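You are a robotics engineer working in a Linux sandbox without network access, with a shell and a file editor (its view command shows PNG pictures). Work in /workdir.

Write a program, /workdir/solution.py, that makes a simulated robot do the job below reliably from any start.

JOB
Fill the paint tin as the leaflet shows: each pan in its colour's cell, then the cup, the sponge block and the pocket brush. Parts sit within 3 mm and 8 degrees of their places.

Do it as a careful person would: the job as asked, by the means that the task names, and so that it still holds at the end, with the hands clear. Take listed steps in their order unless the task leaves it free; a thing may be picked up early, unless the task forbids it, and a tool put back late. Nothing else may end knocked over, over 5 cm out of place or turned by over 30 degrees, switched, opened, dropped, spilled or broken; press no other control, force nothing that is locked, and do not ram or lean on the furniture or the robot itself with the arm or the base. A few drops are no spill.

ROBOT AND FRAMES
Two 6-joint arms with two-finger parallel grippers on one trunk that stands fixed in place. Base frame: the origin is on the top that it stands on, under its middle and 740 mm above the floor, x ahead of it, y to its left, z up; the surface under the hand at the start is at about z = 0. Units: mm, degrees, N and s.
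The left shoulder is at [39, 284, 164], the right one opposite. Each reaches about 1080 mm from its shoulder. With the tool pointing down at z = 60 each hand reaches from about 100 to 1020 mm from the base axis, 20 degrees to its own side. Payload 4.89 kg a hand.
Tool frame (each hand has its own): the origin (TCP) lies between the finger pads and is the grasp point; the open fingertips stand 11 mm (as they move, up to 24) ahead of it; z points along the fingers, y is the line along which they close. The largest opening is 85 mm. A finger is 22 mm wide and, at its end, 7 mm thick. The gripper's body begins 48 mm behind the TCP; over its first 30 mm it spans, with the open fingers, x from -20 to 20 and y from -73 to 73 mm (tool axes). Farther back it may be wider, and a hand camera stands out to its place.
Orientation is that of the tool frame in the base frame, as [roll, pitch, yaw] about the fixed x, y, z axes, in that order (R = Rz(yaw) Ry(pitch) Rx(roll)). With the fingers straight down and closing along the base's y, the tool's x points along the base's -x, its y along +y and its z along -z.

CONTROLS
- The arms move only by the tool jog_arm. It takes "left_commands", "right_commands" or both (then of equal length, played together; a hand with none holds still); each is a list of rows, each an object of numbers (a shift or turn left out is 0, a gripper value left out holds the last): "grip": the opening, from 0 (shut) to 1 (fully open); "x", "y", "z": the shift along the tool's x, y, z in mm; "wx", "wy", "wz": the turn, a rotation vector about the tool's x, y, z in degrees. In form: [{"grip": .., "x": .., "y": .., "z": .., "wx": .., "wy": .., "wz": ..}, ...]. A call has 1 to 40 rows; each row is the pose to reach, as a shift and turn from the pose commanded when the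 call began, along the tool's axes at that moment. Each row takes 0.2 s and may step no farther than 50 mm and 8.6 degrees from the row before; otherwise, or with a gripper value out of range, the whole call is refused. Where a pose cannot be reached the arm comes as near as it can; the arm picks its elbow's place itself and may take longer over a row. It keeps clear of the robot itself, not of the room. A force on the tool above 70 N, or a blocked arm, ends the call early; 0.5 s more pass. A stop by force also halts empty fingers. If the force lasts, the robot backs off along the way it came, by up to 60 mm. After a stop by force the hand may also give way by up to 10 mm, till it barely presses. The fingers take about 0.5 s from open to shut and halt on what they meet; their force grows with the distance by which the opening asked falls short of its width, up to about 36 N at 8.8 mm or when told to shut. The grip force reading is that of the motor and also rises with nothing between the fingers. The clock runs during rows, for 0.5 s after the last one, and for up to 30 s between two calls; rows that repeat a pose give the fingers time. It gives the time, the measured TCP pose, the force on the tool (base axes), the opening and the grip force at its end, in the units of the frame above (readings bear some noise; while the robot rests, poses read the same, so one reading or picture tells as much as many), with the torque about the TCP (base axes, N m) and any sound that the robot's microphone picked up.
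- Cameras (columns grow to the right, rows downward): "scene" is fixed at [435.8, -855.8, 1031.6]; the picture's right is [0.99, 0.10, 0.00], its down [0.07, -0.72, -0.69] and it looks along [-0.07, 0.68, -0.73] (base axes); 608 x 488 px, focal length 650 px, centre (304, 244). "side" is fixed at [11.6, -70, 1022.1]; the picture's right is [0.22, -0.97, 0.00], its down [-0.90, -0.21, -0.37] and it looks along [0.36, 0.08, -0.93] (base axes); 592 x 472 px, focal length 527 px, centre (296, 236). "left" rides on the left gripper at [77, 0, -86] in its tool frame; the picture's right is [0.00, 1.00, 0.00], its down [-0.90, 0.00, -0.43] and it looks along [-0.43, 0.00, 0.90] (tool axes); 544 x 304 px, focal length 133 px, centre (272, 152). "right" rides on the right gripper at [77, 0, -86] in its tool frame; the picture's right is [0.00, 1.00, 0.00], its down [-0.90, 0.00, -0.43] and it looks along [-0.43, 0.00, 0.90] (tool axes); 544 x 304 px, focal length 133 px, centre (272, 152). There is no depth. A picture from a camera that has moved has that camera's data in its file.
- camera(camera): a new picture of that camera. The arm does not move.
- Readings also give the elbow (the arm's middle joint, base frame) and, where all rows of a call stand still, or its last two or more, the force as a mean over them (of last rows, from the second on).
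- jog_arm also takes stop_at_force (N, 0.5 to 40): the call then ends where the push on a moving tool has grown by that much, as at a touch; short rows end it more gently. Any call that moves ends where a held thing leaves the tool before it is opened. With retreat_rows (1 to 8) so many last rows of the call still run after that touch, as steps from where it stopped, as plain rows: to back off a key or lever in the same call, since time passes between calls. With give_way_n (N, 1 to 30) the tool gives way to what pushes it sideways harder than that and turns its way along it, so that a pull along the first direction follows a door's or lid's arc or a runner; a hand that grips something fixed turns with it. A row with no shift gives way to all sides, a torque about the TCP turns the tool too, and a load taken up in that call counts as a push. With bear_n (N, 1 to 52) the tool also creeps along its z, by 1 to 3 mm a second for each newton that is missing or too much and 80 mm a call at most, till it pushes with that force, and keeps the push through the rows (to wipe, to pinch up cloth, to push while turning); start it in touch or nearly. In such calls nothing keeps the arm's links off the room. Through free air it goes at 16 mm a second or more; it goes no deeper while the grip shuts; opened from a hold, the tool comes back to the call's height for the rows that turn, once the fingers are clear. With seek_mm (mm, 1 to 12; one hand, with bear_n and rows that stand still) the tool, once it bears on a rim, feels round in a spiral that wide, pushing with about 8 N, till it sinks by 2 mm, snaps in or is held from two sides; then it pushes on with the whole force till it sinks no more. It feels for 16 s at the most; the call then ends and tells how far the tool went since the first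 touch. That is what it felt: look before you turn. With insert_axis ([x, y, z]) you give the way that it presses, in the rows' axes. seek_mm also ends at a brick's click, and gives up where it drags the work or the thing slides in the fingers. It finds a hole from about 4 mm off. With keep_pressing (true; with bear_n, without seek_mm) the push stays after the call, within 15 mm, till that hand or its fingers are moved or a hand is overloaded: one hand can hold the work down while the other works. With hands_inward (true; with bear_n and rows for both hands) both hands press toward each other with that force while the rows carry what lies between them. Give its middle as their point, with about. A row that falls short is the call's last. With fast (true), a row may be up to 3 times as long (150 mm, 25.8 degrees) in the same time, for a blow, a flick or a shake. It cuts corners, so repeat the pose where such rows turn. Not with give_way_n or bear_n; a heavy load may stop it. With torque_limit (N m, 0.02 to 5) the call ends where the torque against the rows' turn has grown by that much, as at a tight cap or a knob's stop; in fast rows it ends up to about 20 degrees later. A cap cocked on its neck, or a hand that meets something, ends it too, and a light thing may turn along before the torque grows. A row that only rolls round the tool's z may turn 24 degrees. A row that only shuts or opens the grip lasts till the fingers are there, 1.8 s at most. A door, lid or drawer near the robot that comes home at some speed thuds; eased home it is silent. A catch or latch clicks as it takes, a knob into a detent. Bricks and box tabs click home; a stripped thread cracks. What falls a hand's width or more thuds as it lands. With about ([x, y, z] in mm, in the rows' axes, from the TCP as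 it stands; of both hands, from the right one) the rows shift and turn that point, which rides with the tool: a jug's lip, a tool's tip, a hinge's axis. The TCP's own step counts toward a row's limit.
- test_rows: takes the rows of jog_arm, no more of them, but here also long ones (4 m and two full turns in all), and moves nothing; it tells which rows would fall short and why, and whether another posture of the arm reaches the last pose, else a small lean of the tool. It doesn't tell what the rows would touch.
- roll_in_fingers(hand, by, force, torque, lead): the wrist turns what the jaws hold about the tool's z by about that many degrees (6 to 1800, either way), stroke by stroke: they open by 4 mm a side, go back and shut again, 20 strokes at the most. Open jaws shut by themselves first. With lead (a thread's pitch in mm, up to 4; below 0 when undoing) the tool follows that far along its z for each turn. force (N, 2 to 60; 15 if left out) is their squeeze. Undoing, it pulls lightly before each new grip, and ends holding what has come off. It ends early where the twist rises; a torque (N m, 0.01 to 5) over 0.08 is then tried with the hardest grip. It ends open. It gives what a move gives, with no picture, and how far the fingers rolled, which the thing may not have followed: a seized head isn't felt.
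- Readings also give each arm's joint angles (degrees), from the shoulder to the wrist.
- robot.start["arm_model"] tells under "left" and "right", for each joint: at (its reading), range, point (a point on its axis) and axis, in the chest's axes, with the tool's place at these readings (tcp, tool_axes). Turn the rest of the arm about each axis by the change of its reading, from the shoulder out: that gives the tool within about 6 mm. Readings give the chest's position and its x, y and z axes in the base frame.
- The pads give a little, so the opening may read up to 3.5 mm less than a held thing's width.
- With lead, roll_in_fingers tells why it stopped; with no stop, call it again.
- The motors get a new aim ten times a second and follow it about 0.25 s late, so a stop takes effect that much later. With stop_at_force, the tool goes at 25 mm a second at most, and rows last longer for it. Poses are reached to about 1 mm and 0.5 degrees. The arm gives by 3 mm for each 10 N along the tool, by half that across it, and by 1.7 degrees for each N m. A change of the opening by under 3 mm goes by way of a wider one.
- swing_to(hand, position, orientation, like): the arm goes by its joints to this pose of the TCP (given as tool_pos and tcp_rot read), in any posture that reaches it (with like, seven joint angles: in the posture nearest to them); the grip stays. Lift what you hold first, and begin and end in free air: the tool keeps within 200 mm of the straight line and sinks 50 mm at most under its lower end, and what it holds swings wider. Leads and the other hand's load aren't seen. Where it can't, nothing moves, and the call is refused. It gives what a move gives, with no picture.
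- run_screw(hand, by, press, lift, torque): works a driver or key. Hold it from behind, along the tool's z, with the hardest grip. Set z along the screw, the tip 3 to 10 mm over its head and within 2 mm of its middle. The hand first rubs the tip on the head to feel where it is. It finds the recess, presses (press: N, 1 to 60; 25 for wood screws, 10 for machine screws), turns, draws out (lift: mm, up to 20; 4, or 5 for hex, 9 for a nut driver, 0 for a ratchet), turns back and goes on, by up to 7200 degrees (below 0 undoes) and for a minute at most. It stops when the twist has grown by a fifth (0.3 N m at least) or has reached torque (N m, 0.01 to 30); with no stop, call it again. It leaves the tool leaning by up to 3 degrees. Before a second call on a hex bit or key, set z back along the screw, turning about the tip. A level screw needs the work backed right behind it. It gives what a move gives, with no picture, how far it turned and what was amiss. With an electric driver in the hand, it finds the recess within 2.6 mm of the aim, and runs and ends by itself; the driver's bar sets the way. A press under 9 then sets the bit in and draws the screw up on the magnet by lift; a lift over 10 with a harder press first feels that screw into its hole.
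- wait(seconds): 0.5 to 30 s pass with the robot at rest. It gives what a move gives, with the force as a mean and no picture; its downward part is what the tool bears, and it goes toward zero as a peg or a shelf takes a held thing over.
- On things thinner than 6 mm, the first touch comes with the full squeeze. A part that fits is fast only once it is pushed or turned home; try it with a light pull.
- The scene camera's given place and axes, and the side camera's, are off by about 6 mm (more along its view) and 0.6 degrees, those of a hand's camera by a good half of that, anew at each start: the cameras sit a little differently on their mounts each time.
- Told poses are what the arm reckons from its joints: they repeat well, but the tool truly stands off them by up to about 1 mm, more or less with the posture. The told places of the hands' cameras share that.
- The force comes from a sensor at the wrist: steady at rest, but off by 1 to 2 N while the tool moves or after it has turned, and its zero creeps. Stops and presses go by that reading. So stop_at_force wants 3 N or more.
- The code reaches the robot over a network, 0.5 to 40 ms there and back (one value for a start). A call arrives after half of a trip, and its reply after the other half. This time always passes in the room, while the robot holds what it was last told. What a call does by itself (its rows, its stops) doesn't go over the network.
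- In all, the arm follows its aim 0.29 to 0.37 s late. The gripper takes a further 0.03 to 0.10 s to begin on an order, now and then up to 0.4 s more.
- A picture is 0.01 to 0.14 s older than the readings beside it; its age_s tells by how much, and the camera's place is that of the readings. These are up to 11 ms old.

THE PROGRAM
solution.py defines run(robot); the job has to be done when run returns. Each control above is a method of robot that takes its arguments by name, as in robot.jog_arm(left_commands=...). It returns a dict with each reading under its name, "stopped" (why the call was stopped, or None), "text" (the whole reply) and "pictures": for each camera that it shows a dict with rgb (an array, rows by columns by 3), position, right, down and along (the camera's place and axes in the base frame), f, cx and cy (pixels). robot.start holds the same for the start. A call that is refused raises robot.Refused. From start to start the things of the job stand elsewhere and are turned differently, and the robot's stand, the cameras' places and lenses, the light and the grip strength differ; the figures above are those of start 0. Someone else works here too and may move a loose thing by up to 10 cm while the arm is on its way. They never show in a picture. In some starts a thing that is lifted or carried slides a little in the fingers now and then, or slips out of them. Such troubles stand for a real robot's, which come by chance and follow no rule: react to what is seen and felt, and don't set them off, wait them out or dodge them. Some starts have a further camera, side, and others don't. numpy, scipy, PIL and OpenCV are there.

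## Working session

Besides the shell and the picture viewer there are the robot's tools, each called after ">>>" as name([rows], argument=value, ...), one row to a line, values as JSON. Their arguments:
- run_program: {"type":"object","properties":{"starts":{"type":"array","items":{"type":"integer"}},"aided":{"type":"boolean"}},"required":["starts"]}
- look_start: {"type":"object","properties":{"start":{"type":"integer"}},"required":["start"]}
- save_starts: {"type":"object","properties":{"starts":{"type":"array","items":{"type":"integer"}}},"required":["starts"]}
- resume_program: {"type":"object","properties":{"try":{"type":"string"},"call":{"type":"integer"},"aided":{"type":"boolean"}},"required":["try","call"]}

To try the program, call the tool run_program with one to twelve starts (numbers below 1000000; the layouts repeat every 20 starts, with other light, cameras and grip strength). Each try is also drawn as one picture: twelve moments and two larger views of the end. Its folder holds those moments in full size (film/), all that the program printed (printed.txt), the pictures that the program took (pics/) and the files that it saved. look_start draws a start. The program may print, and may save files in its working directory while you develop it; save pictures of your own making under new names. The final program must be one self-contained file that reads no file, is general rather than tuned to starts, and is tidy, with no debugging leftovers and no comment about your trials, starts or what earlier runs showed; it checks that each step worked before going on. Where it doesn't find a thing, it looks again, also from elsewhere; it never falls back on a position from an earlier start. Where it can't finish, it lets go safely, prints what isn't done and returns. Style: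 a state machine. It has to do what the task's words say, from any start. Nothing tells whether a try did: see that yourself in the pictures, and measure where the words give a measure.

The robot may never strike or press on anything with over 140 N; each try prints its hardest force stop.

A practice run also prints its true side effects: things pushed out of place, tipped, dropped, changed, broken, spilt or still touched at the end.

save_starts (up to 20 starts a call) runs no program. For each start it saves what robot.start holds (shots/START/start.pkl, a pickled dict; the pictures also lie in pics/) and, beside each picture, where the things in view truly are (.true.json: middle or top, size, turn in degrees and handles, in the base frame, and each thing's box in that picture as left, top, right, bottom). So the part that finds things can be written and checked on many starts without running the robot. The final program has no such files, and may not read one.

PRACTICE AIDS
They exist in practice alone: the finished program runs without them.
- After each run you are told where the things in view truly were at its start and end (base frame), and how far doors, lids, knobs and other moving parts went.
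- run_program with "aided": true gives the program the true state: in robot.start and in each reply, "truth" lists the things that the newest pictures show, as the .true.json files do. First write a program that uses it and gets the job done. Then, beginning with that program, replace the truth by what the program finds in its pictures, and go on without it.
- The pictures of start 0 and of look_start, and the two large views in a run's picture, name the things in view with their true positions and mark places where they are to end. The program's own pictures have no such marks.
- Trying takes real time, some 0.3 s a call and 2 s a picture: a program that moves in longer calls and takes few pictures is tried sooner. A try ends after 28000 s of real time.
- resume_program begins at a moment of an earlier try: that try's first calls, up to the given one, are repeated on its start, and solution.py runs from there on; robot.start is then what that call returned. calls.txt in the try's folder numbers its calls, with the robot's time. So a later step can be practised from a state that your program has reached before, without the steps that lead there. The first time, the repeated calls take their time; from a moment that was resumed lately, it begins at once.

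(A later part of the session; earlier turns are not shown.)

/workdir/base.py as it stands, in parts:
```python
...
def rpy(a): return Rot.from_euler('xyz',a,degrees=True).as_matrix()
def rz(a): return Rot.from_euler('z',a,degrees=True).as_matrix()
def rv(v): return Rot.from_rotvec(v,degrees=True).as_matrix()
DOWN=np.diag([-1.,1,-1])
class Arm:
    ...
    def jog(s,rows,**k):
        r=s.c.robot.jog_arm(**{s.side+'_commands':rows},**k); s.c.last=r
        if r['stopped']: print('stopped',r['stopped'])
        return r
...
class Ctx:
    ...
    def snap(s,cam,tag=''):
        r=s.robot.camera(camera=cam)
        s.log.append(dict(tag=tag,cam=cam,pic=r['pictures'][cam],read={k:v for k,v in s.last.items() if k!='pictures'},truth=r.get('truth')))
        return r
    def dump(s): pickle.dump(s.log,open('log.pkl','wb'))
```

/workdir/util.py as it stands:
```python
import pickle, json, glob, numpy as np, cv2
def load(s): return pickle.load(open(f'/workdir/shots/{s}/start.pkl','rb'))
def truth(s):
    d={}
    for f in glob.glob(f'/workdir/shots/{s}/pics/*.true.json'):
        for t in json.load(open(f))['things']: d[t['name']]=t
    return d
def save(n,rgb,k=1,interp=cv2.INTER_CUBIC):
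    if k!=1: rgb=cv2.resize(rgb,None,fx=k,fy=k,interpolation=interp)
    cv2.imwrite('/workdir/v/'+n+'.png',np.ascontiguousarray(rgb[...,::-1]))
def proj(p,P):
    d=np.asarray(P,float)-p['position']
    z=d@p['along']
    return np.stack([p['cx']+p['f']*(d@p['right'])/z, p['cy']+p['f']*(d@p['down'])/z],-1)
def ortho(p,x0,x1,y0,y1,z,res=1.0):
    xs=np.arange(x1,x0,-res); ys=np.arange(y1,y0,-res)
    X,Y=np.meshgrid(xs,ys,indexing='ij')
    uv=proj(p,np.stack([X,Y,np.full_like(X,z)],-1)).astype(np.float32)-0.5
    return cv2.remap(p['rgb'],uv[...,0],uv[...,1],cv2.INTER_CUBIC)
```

```bash
cd /workdir; cut -c1-150 runs/005_start1/printed.txt | sed 's/stopped in row.*//'
```

```text
right go [ 450 -200  330] -> [ 449.2 -199.9  330.1] [-179.9, 0.2, -180.0] F [0.3, -0.2, 0.3] op 85.2 t 1.5 []
left go [400 400 330] -> [399.5 399.3 329.4] [-179.8, 0.2, -180.0] F [0.2, -0.2, 0.3] op 85.2 t 3.1 []
right go [400   0 150] -> [3.996e+02 2.000e-01 1.506e+02] [-179.8, 0.0, 180.0] F [0.0, -0.2, 0.2] op 85.2 t 5.1 []
right go [291   0 100] -> [ 2.914e+02 -1.000e-01  9.950e+01] [-179.9, 0.0, -89.8] F [0.2, 0.1, -1.9] op 0.0 t 8.2 []
floor op 0.0 [290.9  25.1  49.4] [290.8  24.9  36.8] [1.1 0.  1.6] [290.7  25.   36.8] [1.  0.1 1.2] 
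cellfloor op 0.0 [320.   25.9  54.7] [320.6  26.2  41.9] [ 0.  -0.8  1.4] [320.6  26.2  41.9] [-0.4 -0.7  1.4] 
cellwall op 0.0 [262.4 -10.5  54.8] [262.4 -10.   41.7] [ 0.5 -0.1 -0.7] [262.3 -10.   41.7] [ 0.7 -0.4 -0.7] 
cradle op 0.0 [290.8  65.7  61.8] [291.   66.2  46.2] [0.3 0.6 1.7] [291.   66.2  46.2] [0.3 0.4 1.3] 
cradle2 op 0.0 [290.8 -14.4  62.8] [291.4 -13.6  46.3] [-0.1 -0.4 -0.1] [291.4 -13.6  46.3] [-0.1  0.  -0.4] 
post op 0.0 [302.3 -13.3  62. ] [302.8 -14.2  51.7] [-0.9  0.4  1.7] [302.8 -14.2  51.8] [-1.   0.2  1.5] 
ring op 0.0 [321.6 -60.4  57.9] [322.5 -60.2  43.1] [-0.1 -0.4  0.4] [322.5 -60.1  43. ] [ 0.  -0.6  0.3] 
spongewall op 0.0 [260.8 -59.9  58.4] [261.1 -59.7  41.7] [-0.5  0.5 -0.3] [261.1 -59.7  41.8] [-0.5  0.1 -0.2] 
rim op 0.0 [ 2.288e+02 -2.000e-01  6.440e+01] [228.6  -0.3  48.8] [0.2 0.  1.3] [228.5  -0.3  48.8] [-0.1  0.2  0.9] 
lid op 0.0 [424.6 -69.8  50.2] [424.8 -69.1  37.1] [-0.6  0.6  0.6] [424.9 -69.1  37.1] [-0.1  0.7  0.5] 
mat op 0.0 [ 400.4 -260.3   44.2] [ 400.8 -260.3   32.9] [-0.5 -0.6 -0.1] [ 400.9 -260.3   32.9] [-0.7 -0.3 -0.5] 
mat op 12.0 [ 399.9 -260.4   44.1] [ 400.6 -260.2   33.3] [0.9 0.7 0.8] [ 400.6 -260.2   33.3] [0.8 0.7 0.7] 
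mat op 18.8 [ 399.8 -259.8   43.6] [ 400.7 -259.7   33.1] [-0.5  0.4  0.1] [ 400.7 -259.7   33.1] [-0.6  0.5  0.2] 
mat op 30.0 [ 399.8 -260.6   43.9] [ 400.2 -260.3   32.4] [1.  0.2 0.2] [ 400.2 -260.3   32.4] [0.9 0.3 0.1] 
mat op 36.0 [ 400.1 -259.9   44.1] [ 400.8 -259.9   32. ] [-0.8  1.3 -0.1] [ 400.8 -259.9   32. ] [-0.9  1.2 -0.5] 
mat op 42.8 [ 400.5 -260.5   44.1] [ 399.9 -260.    31. ] [ 0.6 -1.   0. ] [ 399.9 -260.    31.1] [ 0.4 -0.9 -0.4] 
mat op 50.8 [ 399.9 -259.1   44.3] [ 399.9 -260.1   29.8] [-1.1  0.5  1.2] [ 400.  -260.1   29.8] [-1.   0.7  1.1] 
mat op 85.2 [ 399.  -260.5   44.1] [ 401.  -259.6   19.7] [-0.2 -0.3  1.1] [ 401.  -259.6   19.7] [-0.2 -0.2  1.2] 
table op 0.0 [180.  -59.7  35.9] [180.2 -59.6  23.9] [0.1 0.4 0.8] [180.2 -59.6  23.9] [0.1 0.4 0.5] 
right go [ 400 -200  200] -> [ 400.  -201.   200.9] [179.9, 0.0, 179.7] F [0.1, 0.7, 1.4] op 0.0 t 176.7 []
```

```bash
cd /workdir; cat base.py > solution.py; cat >> solution.py <<'EOF'
def run(robot):
    c=Ctx(robot)
    A=c.R; B=c.L
    cmd={a.side:(a.p,a.R) for a in (A,B)}
    def err(a):
        p,R=cmd[a.side]; return np.round(a.p-p,1).tolist(),np.round(Rot.from_matrix(a.R@R.T).as_rotvec(degrees=True),2).tolist()
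    def mv(a,p,R=None,grip=None,hold=0,step=45,tag='',wait=False,**k):
        p0,R0=cmd[a.side]; R=R0 if R is None else R; p=np.array(p,float)
        rows=a.rows(p,R,grip=grip,p0=p0,R0=R0,step=step); rows+=[rows[-1]]*hold
        r=a.jog(rows,**k); cmd[a.side]=(p,R); e=err(a)
        if wait:
            c.last=robot.wait(seconds=1); e=(e,err(a))
        print(tag,np.round(p,1).tolist(),e,'op',c.last[a.side+'_opening'],c.last[a.side+'_gripper_force'],c.last[a.side+'_ft_force'],c.last['time_s'])
    R=rz(90)@DOWN
    mv(A,[450,-200,330],DOWN); mv(B,[400,400,330],DOWN)
    mv(A,[320,0,120],R,wait=True)
    mv(A,[320,0,90],wait=True)
    mv(A,[320,0,90],wait=True,tag='zero')
    mv(A,[320,0,90],tag='zero')
    for d in ([.3,0,0],[.6,0,0],[1,0,0],[1,.3,0],[1,.6,0],[1,1,0],[.5,.5,0],[0,0,0],[0,0,-3],[0,0,-6],[0,0,-9],[0,0,-12]):
        mv(A,np.array([320,0,90])+d,tag='small',hold=1)
    for k in range(3):
        mv(A,[320,0,120]); mv(A,[320,0,80],hold=2,tag='down'); mv(A,[320,0,72],step=2,tag='slow',wait=True)
    print(robot.test_rows(right_commands=A.rows([200,-330,40],DOWN,step=4000,turn=400)))
    print(robot.test_rows(right_commands=A.rows([300,-330,40],DOWN,step=4000,turn=400)))
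    # white pan
    Rg=rz(60)@DOWN
    mv(A,[268,-170,80],Rg,grip=45/85); c.snap('right','pre')
    mv(A,[268,-170,38.5],step=15)
    for w in (31,27,25,23,20):
        mv(A,[268,-170,38.5],grip=w/85,hold=2,tag='grip%d'%w)
    c.snap('right','held0')
    mv(A,[268,-170,70]); c.snap('right','held1')
    mv(A,[320.4,85.8,70],R); c.snap('right','held2')
    mv(A,[320.4,85.8,50],hold=2); c.snap('right','held3')
    mv(A,[320.4,85.8,41.5],step=2,stop_at_force=4); c.snap('right','held4')
    cmd['right']=(A.p,A.R)
    for w in (32,33,35):
        mv(A,cmd['right'][0],grip=w/85,hold=1,tag='open%d'%w)
    mv(A,[320.4,85.8,75]); c.snap('right','placed')
    mv(A,[320,30,60],grip=1); c.snap('right','placed')
    # the other hand looks at this one
    mv(A,[400,-120,130],R,grip=.4)
    mv(B,[400,250,250],DOWN)
    mv(B,[400,100,220],rv([0,0,-90])@DOWN)
    mv(B,[400,20,230],rv([-15,0,0])@rz(-90)@DOWN); c.snap('left','g0')
    mv(B,[400,150,230],rz(0)@DOWN)
    mv(B,[480,-20,150],rv([-60,0,0])@DOWN); c.snap('left','g1')
    mv(A,[400,-120,130],grip=.15,hold=2); c.snap('left','g2')
    mv(B,[480,50,170]); 
    mv(A,[420,-150,90],rz(170)@DOWN,grip=.4); c.snap('left','g3')
    mv(B,[480,130,230],rv([-80,0,0])@DOWN); c.snap('left','g4')
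    c.dump()
EOF
```

```text
(no output)
```

>>> run_program(starts=[1], aided=true)

```text
start 1: the program ran to its end; ended at 82 s after 74 calls; force stops 0; side effects: none; picture: runs/006_start1/film.png
truly, at the start (base frame, mm): white paint pan middle [268.0, -170.0, 17.0], turned -120.0 degrees; yellow paint pan middle [479.0, 282.0, 17.0], turned -174.0 degrees; orange paint pan middle [193.0, -161.0, 10.0], turned 10.0 degrees; red paint pan middle [359.0, 140.0, 17.0], turned -8.0 degrees; pink paint pan middle [491.0, -358.0, 17.0], turned -24.0 degrees; purple paint pan middle [531.0, 277.0, 8.0], turned -126.0 degrees; blue paint pan middle [431.0, -198.0, 17.0], turned -2.0 degrees; teal paint pan middle [393.0, 189.0, 17.0], turned -32.0 degrees; green paint pan middle [239.0, -241.0, 17.0], turned 12.0 degrees; brown paint pan middle [426.0, 399.0, 8.0], turned 143.0 degrees; grey paint pan middle [493.0, -238.0, 17.0], turned -38.0 degrees; black paint pan middle [317.0, 165.0, 17.0], turned -63.0 degrees; small water cup middle [350.0, -301.0, 20.0], turned -21.0 degrees; sponge block middle [338.0, -194.0, 18.0], turned 120.0 degrees; pocket brush middle [390.0, 309.0, 23.0], turned 90.0 degrees; leaflet middle [621.0, 24.0, 133.0], turned -87.0 degrees
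truly, at the end (base frame, mm): white paint pan middle [320.0, 86.0, 21.0], turned -91.0 degrees; yellow paint pan middle [479.0, 282.0, 17.0], turned -174.0 degrees; orange paint pan middle [193.0, -161.0, 10.0], turned 10.0 degrees; red paint pan middle [359.0, 140.0, 17.0], turned -8.0 degrees; pink paint pan middle [491.0, -358.0, 17.0], turned -24.0 degrees; purple paint pan middle [531.0, 277.0, 8.0], turned -126.0 degrees; blue paint pan middle [431.0, -198.0, 17.0], turned -2.0 degrees; teal paint pan middle [393.0, 189.0, 17.0], turned -32.0 degrees; green paint pan middle [239.0, -241.0, 17.0], turned 12.0 degrees; brown paint pan middle [426.0, 399.0, 8.0], turned 143.0 degrees; grey paint pan middle [493.0, -238.0, 17.0], turned -38.0 degrees; black paint pan middle [317.0, 165.0, 17.0], turned -63.0 degrees; small water cup middle [350.0, -301.0, 20.0], turned -21.0 degrees; sponge block middle [338.0, -194.0, 18.0], turned 120.0 degrees; pocket brush middle [390.0, 309.0, 23.0], turned 90.0 degrees; paint tin lid middle [419.0, 0.0, 13.0], turned to 180.0 degrees (shut 0.0, open 180.0)
truly, parts that move: paint tin lid turns from 0 (shut) to 180 (open) degrees: 180 at the start, 180 to 180 on the way, 180 at the end
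0.55, 0.15, 0.1]) op 45.2 0.1 [0.0, 0.8, -1.2] 42.5
 [268.0, -170.0, 38.5] ([0.2, -0.4, 0.6], [0.15, 0.26, 0.1]) op 45.2 0.1 [-0.2, -0.5, -1.0] 43.8
grip31 [268.0, -170.0, 38.5] ([0.1, -0.3, 0.5], [0.24, 0.21, 0.1]) op 31.2 0.0 [0.0, -0.2, -1.0] 45.2
grip27 [268.0, -170.0, 38.5] ([0.2, -0.3, 0.5], [0.24, 0.21, 0.1]) op 30.0 7.1 [-0.3, 0.0, -1.0] 46.6
grip25 [268.0, -170.0, 38.5] ([0.2, -0.3, 0.6], [0.24, 0.21, 0.1]) op 30.0 13.6 [-0.2, 0.1, -0.9] 47.9
grip23 [268.0, -170.0, 38.5] ([0.2, -0.3, 0.6], [0.24, 0.21, 0.1]) op 30.0 19.2 [-0.4, 0.3, -1.1] 49.1
grip20 [268.0, -170.0, 38.5] ([0.2, -0.3, 0.6], [0.15, 0.26, 0.1]) op 30.0 23.3 [-0.3, 0.2, -1.1] 50.3
 [268.0, -170.0, 70.0] ([-0.1, -0.3, 0.2], [0.05, 0.09, 0.1]) op 30.0 23.8 [-0.1, -0.1, -1.9] 51.2
 [320.4, 85.8, 70.0] ([-0.6, 0.0, 0.2], [-0.1, 0.2, -0.1]) op 30.0 23.3 [0.1, -0.1, -2.6] 53.1
 [320.4, 85.8, 50.0] ([-0.2, -0.2, 0.6], [0.0, 0.2, -0.1]) op 30.0 23.5 [0.0, -0.4, -1.7] 54.3
 [320.4, 85.8, 41.5] ([-0.1, -0.2, 1.4], [0.0, 0.2, -0.1]) op 30.0 24.1 [-0.4, -0.3, 2.6] 56.0
open32 [320.3, 85.6, 42.9] ([-0.1, -0.1, -1.1], [-0.1, 0.0, -0.0]) op 32.0 0.0 [0.6, -0.2, -0.1] 57.0
open33 [320.3, 85.6, 42.9] ([-0.1, -0.1, -1.1], [0.0, 0.0, 0.0]) op 33.2 0.0 [0.4, -0.1, -0.3] 58.7
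open35 [320.3, 85.6, 42.9] ([-0.1, -0.1, -1.1], [0.0, 0.0, 0.0]) op 35.2 0.0 [0.0, -0.1, 0.0] 60.3
 [320.4, 85.8, 75.0] ([-0.2, -0.3, -0.9], [0.0, 0.0, 0.0]) op 35.2 0.2 [-0.1, 0.4, -0.7] 61.2
 [320.0, 30.0, 60.0] ([-0.3, 0.1, -1.2], [-0.1, -0.3, 0.0]) op 85.2 0.0 [-0.4, 0.0, -0.2] 62.8
 [400.0, -120.0, 130.0] ([-0.2, 0.4, -1.1], [0.1, -0.0, -0.1]) op 34.0 0.1 [-0.3, 0.1, -0.4] 64.5
 [400.0, 250.0, 250.0] ([-0.1, -0.5, 0.2], [0.2, 0.1, -0.0]) op 85.2 0.1 [0.4, -0.2, 0.5] 65.9
 [400.0, 100.0, 220.0] ([0.0, -0.1, 0.4], [-0.0, -0.1, -0.2]) op 85.2 0.2 [-4.0, -1.9, -3.7] 69.0
 [400.0, 20.0, 230.0] ([-0.3, -0.1, -0.1], [0.3, 0.19, -0.05]) op 85.2 0.0 [-3.5, -1.6, -3.4] 70.0
 [400.0, 150.0, 230.0] ([-0.3, -0.1, 0.1], [0.1, 0.0, 0.3]) op 85.2 0.0 [0.0, -0.5, 0.3] 73.1
 [480.0, -20.0, 150.0] ([0.1, -0.8, 0.6], [0.2, 0.0, 0.0]) op 85.2 0.0 [2.0, 1.9, 0.2] 75.3
 [400.0, -120.0, 130.0] ([-0.2, 0.2, -1.1], [-0.1, -0.1, -0.1]) op 13.2 0.1 [-0.1, -0.1, -0.5] 76.8
 [480.0, 50.0, 170.0] ([-0.3, -0.3, 0.4], [-0.2, -0.1, 0.1]) op 85.2 0.0 [2.2, 1.9, -1.0] 78.0
 [420.0, -150.0, 90.0] ([0.9, 0.4, -0.9], [-0.12, -0.08, 0.1]) op 34.0 0.0 [-0.3, 0.0, -0.6] 80.8
 [480.0, 130.0, 230.0] ([-0.3, 0.1, 0.1], [-0.1, -0.1, 0.1]) op 85.2 0.1 [2.5, 2.7, -0.9] 82.2
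```

```bash
cd /workdir; cut -c1-600 runs/006_start1/printed.txt
```

```text
 [450.0, -200.0, 330.0] ([-1.0, -0.4, 0.0], [-0.1, -0.2, -0.0]) op 85.2 0.1 [0.3, -0.3, 0.4] 1.5
 [400.0, 400.0, 330.0] ([-0.4, -1.0, -0.7], [-0.2, -0.2, -0.0]) op 85.2 0.0 [0.0, -0.7, -0.3] 3.1
 [320.0, 0.0, 120.0] (([-0.4, 0.1, 0.1], [-0.0, -0.1, -0.2]), ([-0.4, 0.0, 0.0], [0.1, -0.2, -0.0])) op 85.2 0.1 [0.0, -0.2, -1.6] 7.6
 [320.0, 0.0, 90.0] (([-0.3, -0.0, 0.0], [0.0, -0.1, 0.0]), ([-0.2, -0.0, -0.1], [-0.1, 0.0, 0.0])) op 85.2 0.1 [-0.3, 0.0, -1.4] 10.0
zero [320.0, 0.0, 90.0] (([-0.2, -0.0, -0.1], [-0.1, 0.0, 0.0]), ([-0.2, -0.0, -0.1], [-0.1, 0.0, 0.0])) op 85.2 0.1 [-0.6, 0.1, -1.6] 12.3
zero [320.0, 0.0, 90.0] ([-0.2, -0.0, -0.1], [-0.1, 0.0, 0.0]) op 85.2 0.1 [-0.7, 0.2, -1.7] 13.2
small [320.3, 0.0, 90.0] ([-0.5, -0.0, -0.1], [-0.1, 0.0, 0.0]) op 85.2 0.1 [-0.9, 0.0, -2.1] 14.2
small [320.6, 0.0, 90.0] ([-0.8, -0.0, -0.1], [-0.1, 0.0, 0.0]) op 85.2 0.0 [-0.6, 0.1, -1.9] 15.3
small [321.0, 0.0, 90.0] ([-0.3, -0.3, 0.0], [-0.1, 0.0, 0.0]) op 85.2 0.0 [-0.7, -0.1, -2.0] 16.3
small [321.0, 0.3, 90.0] ([0.3, 0.1, -0.1], [-0.1, 0.0, 0.0]) op 85.2 0.1 [-0.1, -0.4, -1.9] 17.3
small [321.0, 0.6, 90.0] ([0.3, -0.3, -0.1], [-0.1, 0.0, 0.0]) op 85.2 0.1 [-0.4, -0.4, -1.9] 18.4
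small [321.0, 1.0, 90.0] ([0.3, -0.7, -0.1], [-0.1, 0.0, 0.0]) op 85.2 0.1 [-0.3, 0.1, -2.0] 19.4
small [320.5, 0.5, 90.0] ([-0.3, 0.5, -0.1], [-0.1, 0.0, 0.0]) op 85.2 0.1 [0.0, 0.0, -1.8] 20.4
small [320.0, 0.0, 90.0] ([0.0, 0.1, 0.1], [0.0, 0.0, 0.0]) op 85.2 0.1 [0.1, -0.3, -1.8] 21.4
small [320.0, 0.0, 87.0] ([-0.1, 0.1, -0.5], [-0.1, 0.0, 0.0]) op 85.2 0.1 [0.1, -0.3, -1.5] 22.5
small [320.0, 0.0, 84.0] ([-0.1, -0.0, -0.1], [-0.1, 0.0, 0.0]) op 85.2 0.1 [-0.6, -0.3, -2.0] 23.5
small [320.0, 0.0, 81.0] ([-0.3, 0.0, 0.0], [-0.1, 0.0, 0.0]) op 85.2 0.1 [-0.3, -0.3, -1.4] 24.5
small [320.0, 0.0, 78.0] ([-0.3, -0.1, -0.3], [0.0, 0.0, 0.0]) op 85.2 0.1 [-0.3, -0.3, -1.5] 25.6
 [320.0, 0.0, 120.0] ([-0.3, -0.3, 0.3], [0.0, -0.1, 0.0]) op 85.2 0.1 [-0.1, 0.1, -2.4] 26.4
down [320.0, 0.0, 80.0] ([-0.2, -0.1, -0.1], [-0.1, 0.0, 0.0]) op 85.2 0.2 [-0.4, -0.2, -1.7] 27.6
slow [320.0, 0.0, 72.0] (([0.0, 0.3, 0.0], [-0.1, 0.0, 0.0]), ([-0.1, 0.3, 0.1], [0.0, 0.0, 0.0])) op 85.2 0.1 [0.1, -0.3, -1.1] 30.6
 [320.0, 0.0, 120.0] ([-0.1, -0.0, 0.2], [0.0, -0.1, 0.0]) op 85.2 0.0 [-0.4, -0.3, -2.9] 31.6
down [320.0, 0.0, 80.0] ([-0.2, -0.1, 0.0], [-0.1, 0.0, 0.0]) op 85.2 0.0 [-0.2, -0.1, -1.4] 32.9
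slow [320.0, 0.0, 72.0] (([0.3, 0.2, 0.0], [-0.1, 0.0, 0.0]), ([0.3, 0.2, 0.1], [0.0, 0.0, 0.0])) op 85.2 0.1 [-0.3, -0.3, -1.8] 35.8
 [320.0, 0.0, 120.0] ([-0.1, 0.1, 0.0], [0.0, -0.1, 0.0]) op 85.2 0.0 [-0.4, -0.3, -2.4] 36.8
down [320.0, 0.0, 80.0] ([0.0, -0.6, 0.4], [-0.1, 0.0, 0.0]) op 85.2 0.0 [-0.7, -0.3, -1.7] 38.1
slow [320.0, 0.0, 72.0] (([0.1, -0.2, 0.6], [-0.1, 0.0, 0.0]), ([0.1, -0.2, 0.7], [0.0, 0.0, 0.0])) op 85.2 0.1 [-0.1, -0.3, -1.4] 41.0
{'stopped': None, 'text': "right hand would fall short: row 1 (row 1: the arm would meet the robot's body; short by 78.0 mm and 19.0 degrees; no clear posture reaches the last pose from here; it does with the tool turned by [-30.0, 0.0, 0.0] degrees about the base axes)", 'right hand would fall short': "row 1 (row 1: the arm would meet the robot's body; short by 78.0 mm and 19.0 degrees; no clear posture reaches the last pose from here; it does with the tool turned by [-30.0, 0.0, 0.0] degrees about the base axes)", 'truth': [{'name': 'white paint pan', 'centre': [268.0, -170.0, 17.0], 'size':
{'stopped': None, 'text': 'every row is in reach', 'every row is in reach': '', 'truth': [{'name': 'white paint pan', 'centre': [268.0, -170.0, 17.0], 'size': [19.0, 30.0, 15.0], 'yaw': -120.0, 'tilt': 0, 'foot_top_z': [9.0, 24.0]}, {'name': 'yellow paint pan', 'centre': [479.0, 282.0, 17.0], 'size': [19.0, 30.0, 15.0], 'yaw': -174.0, 'tilt': 0, 'foot_top_z': [9.0, 24.0]}, {'name': 'orange paint pan', 'centre': [193.0, -161.0, 10.0], 'size': [19.0, 30.0, 15.0], 'yaw': 10.0, 'tilt': 90, 'foot_top_z': [0.0, 19.0]}, {'name': 'red paint pan', 'centre': [359.0, 140.0, 17.0], 'size': [19.0, 30.0, 15
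 [268.0, -170.0, 80.0] ([-0.8, 0.4, -0.7], [0.55, 0.15, 0.1]) op 45.2 0.1 [0.0, 0.8, -1.2] 42.5
 [268.0, -170.0, 38.5] ([0.2, -0.4, 0.6], [0.15, 0.26, 0.1]) op 45.2 0.1 [-0.2, -0.5, -1.0] 43.8
grip31 [268.0, -170.0, 38.5] ([0.1, -0.3, 0.5], [0.24, 0.21, 0.1]) op 31.2 0.0 [0.0, -0.2, -1.0] 45.2
grip27 [268.0, -170.0, 38.5] ([0.2, -0.3, 0.5], [0.24, 0.21, 0.1]) op 30.0 7.1 [-0.3, 0.0, -1.0] 46.6
grip25 [268.0, -170.0, 38.5] ([0.2, -0.3, 0.6], [0.24, 0.21, 0.1]) op 30.0 13.6 [-0.2, 0.1, -0.9] 47.9
grip23 [268.0, -170.0, 38.5] ([0.2, -0.3, 0.6], [0.24, 0.21, 0.1]) op 30.0 19.2 [-0.4, 0.3, -1.1] 49.1
grip20 [268.0, -170.0, 38.5] ([0.2, -0.3, 0.6], [0.15, 0.26, 0.1]) op 30.0 23.3 [-0.3, 0.2, -1.1] 50.3
 [268.0, -170.0, 70.0] ([-0.1, -0.3, 0.2], [0.05, 0.09, 0.1]) op 30.0 23.8 [-0.1, -0.1, -1.9] 51.2
 [320.4, 85.8, 70.0] ([-0.6, 0.0, 0.2], [-0.1, 0.2, -0.1]) op 30.0 23.3 [0.1, -0.1, -2.6] 53.1
 [320.4, 85.8, 50.0] ([-0.2, -0.2, 0.6], [0.0, 0.2, -0.1]) op 30.0 23.5 [0.0, -0.4, -1.7] 54.3
 [320.4, 85.8, 41.5] ([-0.1, -0.2, 1.4], [0.0, 0.2, -0.1]) op 30.0 24.1 [-0.4, -0.3, 2.6] 56.0
open32 [320.3, 85.6, 42.9] ([-0.1, -0.1, -1.1], [-0.1, 0.0, -0.0]) op 32.0 0.0 [0.6, -0.2, -0.1] 57.0
open33 [320.3, 85.6, 42.9] ([-0.1, -0.1, -1.1], [0.0, 0.0, 0.0]) op 33.2 0.0 [0.4, -0.1, -0.3] 58.7
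open35 [320.3, 85.6, 42.9] ([-0.1, -0.1, -1.1], [0.0, 0.0, 0.0]) op 35.2 0.0 [0.0, -0.1, 0.0] 60.3
 [320.4, 85.8, 75.0] ([-0.2, -0.3, -0.9], [0.0, 0.0, 0.0]) op 35.2 0.2 [-0.1, 0.4, -0.7] 61.2
 [320.0, 30.0, 60.0] ([-0.3, 0.1, -1.2], [-0.1, -0.3, 0.0]) op 85.2 0.0 [-0.4, 0.0, -0.2] 62.8
 [400.0, -120.0, 130.0] ([-0.2, 0.4, -1.1], [0.1, -0.0, -0.1]) op 34.0 0.1 [-0.3, 0.1, -0.4] 64.5
 [400.0, 250.0, 250.0] ([-0.1, -0.5, 0.2], [0.2, 0.1, -0.0]) op 85.2 0.1 [0.4, -0.2, 0.5] 65.9
 [400.0, 100.0, 220.0] ([0.0, -0.1, 0.4], [-0.0, -0.1, -0.2]) op 85.2 0.2 [-4.0, -1.9, -3.7] 69.0
 [400.0, 20.0, 230.0] ([-0.3, -0.1, -0.1], [0.3, 0.19, -0.05]) op 85.2 0.0 [-3.5, -1.6, -3.4] 70.0
 [400.0, 150.0, 230.0] ([-0.3, -0.1, 0.1], [0.1, 0.0, 0.3]) op 85.2 0.0 [0.0, -0.5, 0.3] 73.1
 [480.0, -20.0, 150.0] ([0.1, -0.8, 0.6], [0.2, 0.0, 0.0]) op 85.2 0.0 [2.0, 1.9, 0.2] 75.3
 [400.0, -120.0, 130.0] ([-0.2, 0.2, -1.1], [-0.1, -0.1, -0.1]) op 13.2 0.1 [-0.1, -0.1, -0.5] 76.8
 [480.0, 50.0, 170.0] ([-0.3, -0.3, 0.4], [-0.2, -0.1, 0.1]) op 85.2 0.0 [2.2, 1.9, -1.0] 78.0
 [420.0, -150.0, 90.0] ([0.9, 0.4, -0.9], [-0.12, -0.08, 0.1]) op 34.0 0.0 [-0.3, 0.0, -0.6] 80.8
 [480.0, 130.0, 230.0] ([-0.3, 0.1, 0.1], [-0.1, -0.1, 0.1]) op 85.2 0.1 [2.5, 2.7, -0.9] 82.2
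```

```bash
cd /workdir; python3 -c "
from util import *
L=pickle.load(open('runs/006_start1/log.pkl','rb'))
print([(i,l['tag']) for i,l in enumerate(L)])
def cr(i,y0,y1,x0,x1,k): return cv2.resize(L[i]['pic']['rgb'][y0:y1,x0:x1],None,fx=k,fy=k,interpolation=cv2.INTER_CUBIC)
save('a',np.hstack([cr(i,120,220,237,309,4.5) for i in (0,1,2,4,5,6)]))
save('b',np.vstack([np.hstack([cr(i,0,230,122,422,2.5) for i in a]) for a in ((9,10),(11,12))]))
"
```

```text
[(0, 'pre'), (1, 'held0'), (2, 'held1'), (3, 'held2'), (4, 'held3'), (5, 'held4'), (6, 'placed'), (7, 'placed'), (8, 'g0'), (9, 'g1'), (10, 'g2'), (11, 'g3'), (12, 'g4')]
```

View /workdir/v/a.png

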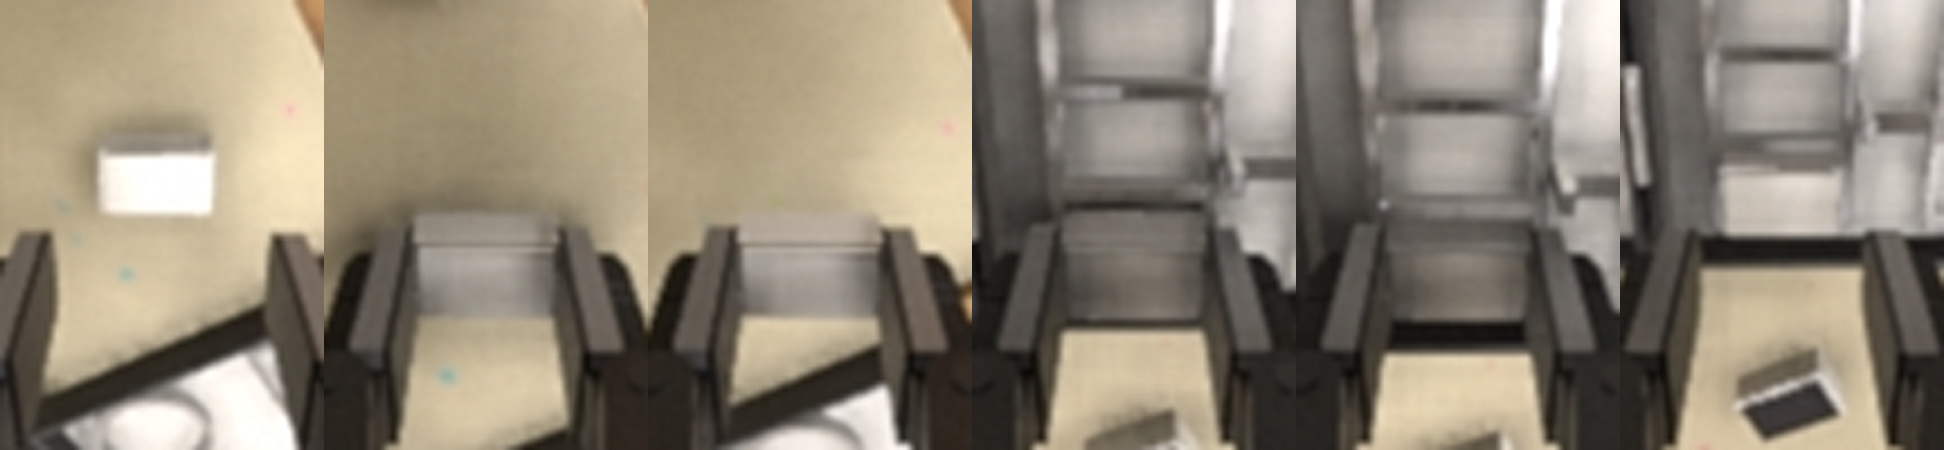

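View /workdir/v/b.png

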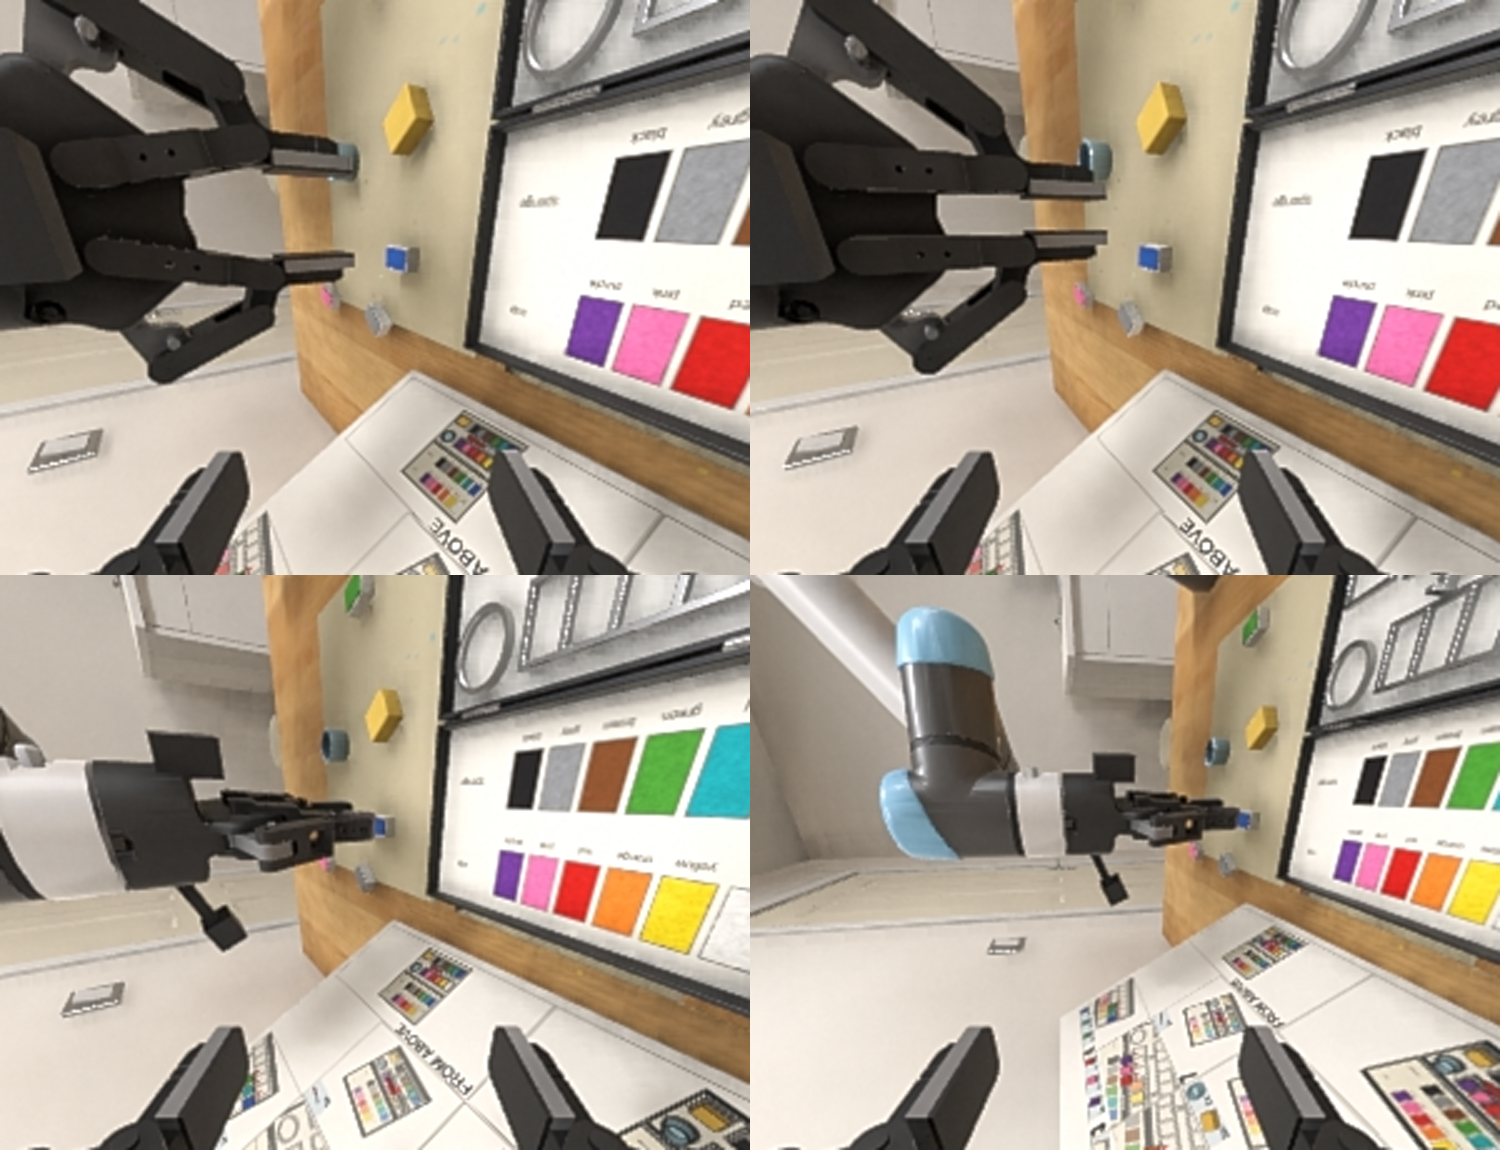

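```bash
cd /workdir; python3 -c "
from util import *
from base import *
L=pickle.load(open('runs/006_start1/log.pkl','rb'))
def plane(i,ax,off,a0,a1,z0,z1,res):
    r=L[i]['read']; R=rpy(r['right_tcp_rot']); p=np.array(r['right_tool_pos'])
    A,Z=np.meshgrid(np.arange(a0,a1,res),np.arange(z0,z1,res))
    P=np.zeros(A.shape+(3,)); P[...,ax]=A; P[...,1-ax]=off; P[...,2]=Z
    uv=proj(L[i]['pic'],P@R.T+p).astype(np.float32)-.5
    o=cv2.remap(L[i]['pic']['rgb'],uv[...,0],uv[...,1],cv2.INTER_CUBIC); o=(255*(o/255.)**.55).astype(np.uint8)
    for a in range(a0,a1,10):
        c=int((a-a0)/res); o[::4,c]=(255,0,0) if a%50==0 else (0,200,255)
    for z in range(z0,z1,10):
        c=int((z-z0)/res); o[c,::4]=(255,0,0) if z%50==0 else (0,200,255)
        if z%50==0: cv2.putText(o,str(z),(2,c-2),0,.5,(255,0,0),1)
    print(i,R.T@(L[i]['pic']['position']-p),r['right_opening'])
    return o
save('a',np.hstack([plane(9,1,11,-80,80,-140,40,.22),plane(11,0,0,-100,110,-140,40,.22)]))
"
```

```text
9 [-173.39178472   -2.91080218  -65.0977436 ] 34.0
11 [ -64.9367471  -266.65513844 -124.5791155 ] 34.0
```

View /workdir/v/a.png

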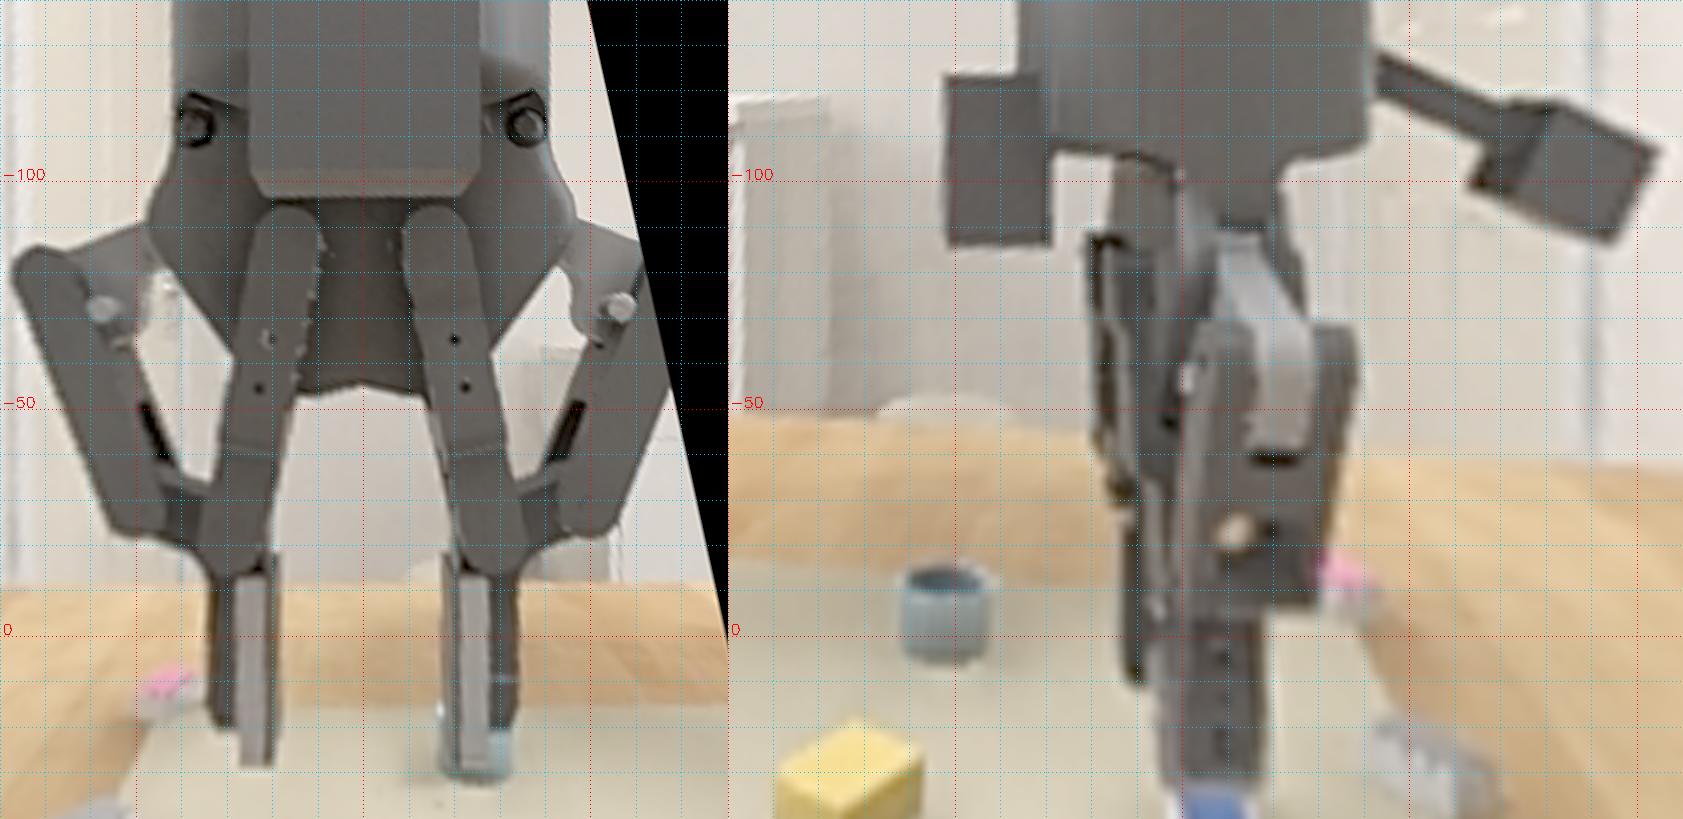

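```bash
cd /workdir; python3 -c "
from util import *
A=[]
for i in range(20):
    t=truth(i); b=np.array(t['pocket brush']['centre']); tin=b[:2]-[99,309]; lf=np.array(t['leaflet']['centre'][:2])-tin
    out=[]
    for n,x in t.items():
        if n=='leaflet': continue
        c=np.array(x['centre'][:2]); r=min(np.hypot(*(c-[60,420])),np.hypot(*(c-[60,-420]))); rel=c-tin
        A.append(rel)
        dl=np.hypot(max(0,abs(rel[1]-lf[1])-210),max(0,lf[0]-96-rel[0]))
        dt=np.hypot(max(0,abs(rel[1])-108),max(0,abs(rel[0]-64)-127))
        if r<235: out.append('%s base %d'%(n.split()[0],r))
        if dl<60: out.append('%s leaf %d %s'%(n.split()[0],dl,rel.astype(int).tolist()))
        if dt<30: out.append('%s tin %d'%(n.split()[0],dt))
    print(i,tin,lf,out)
A=np.array(A); print(A.min(0),A.max(0))
ims=[cv2.resize(load(i)['pictures']['scene']['rgb'],None,fx=.75,fy=.75,interpolation=cv2.INTER_AREA) for i in (4,7,14,19,12,9,16,18)]
save('a',np.vstack([np.hstack(ims[:4]),np.hstack(ims[4:])]))
"
```

```text
0 [291.  50.] [337. -18.] ['blue leaf 51 [190, -227]', 'teal base 229']
1 [291.   0.] [330.  24.] ['purple leaf 43 [240, 277]']
2 [291. 100.] [333.  12.] ['yellow leaf 56 [181, 172]', 'blue leaf 37 [200, -194]', 'teal base 201', 'black base 183']
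3 [291.  50.] [328.   0.] ['yellow base 207', 'red base 234', 'blue tin 28']
4 [241. 100.] [317.  40.] ['yellow base 190', 'red base 141']
5 [291.  50.] [339.  -9.] ['yellow base 212', 'orange leaf 51 [268, -270]', 'brown tin 29', 'sponge leaf 44 [199, -150]']
6 [291. 100.] [333.  -8.] ['yellow base 220', 'red base 222', 'small leaf 34 [203, -172]']
7 [ 241. -100.] [329.   0.] ['white base 141', 'orange base 168', 'pink base 183', 'purple leaf 10 [223, -10]', 'small base 222']
8 [291.  50.] [326.   0.] ['purple leaf 55 [202, 258]']
9 [291.  50.] [334. -22.] ['yellow leaf 50 [228, 237]', 'blue leaf 45 [242, -277]', 'teal tin 28']
10 [291.  50.] [338. -24.] ['pink tin 29', 'brown base 219', 'black tin 24']
11 [291. 100.] [326.   7.] ['purple base 195', 'brown leaf 41 [189, 149]', 'grey leaf 37 [193, -131]', 'grey tin 23', 'black base 184']
12 [241.   0.] [329.   0.] ['yellow leaf 48 [274, 258]', 'pink base 234', 'blue leaf 59 [200, -259]', 'green base 171', 'grey base 233', 'black base 220', 'small leaf 38 [288, -248]']
13 [291.  50.] [329.  -2.] ['yellow leaf 44 [189, 137]', 'yellow tin 29', 'black base 200']
14 [241. 100.] [329.   0.] ['white leaf 23 [225, -232]', 'red base 215', 'purple base 172', 'blue tin 23', 'black base 222']
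15 [291.  50.] [329.  -8.] ['purple base 217']
16 [291.   0.] [328. -32.] ['purple tin 29', 'grey tin 19']
17 [291.   0.] [330. -29.] []
18 [241.   0.] [329.   0.] ['pink leaf 35 [198, -130]', 'pink tin 23', 'blue base 206', 'teal base 197']
19 [241.   0.] [335.  -9.] ['blue tin 25', 'grey base 178', 'black base 230']
[ -98. -438.] [288. 448.]
```

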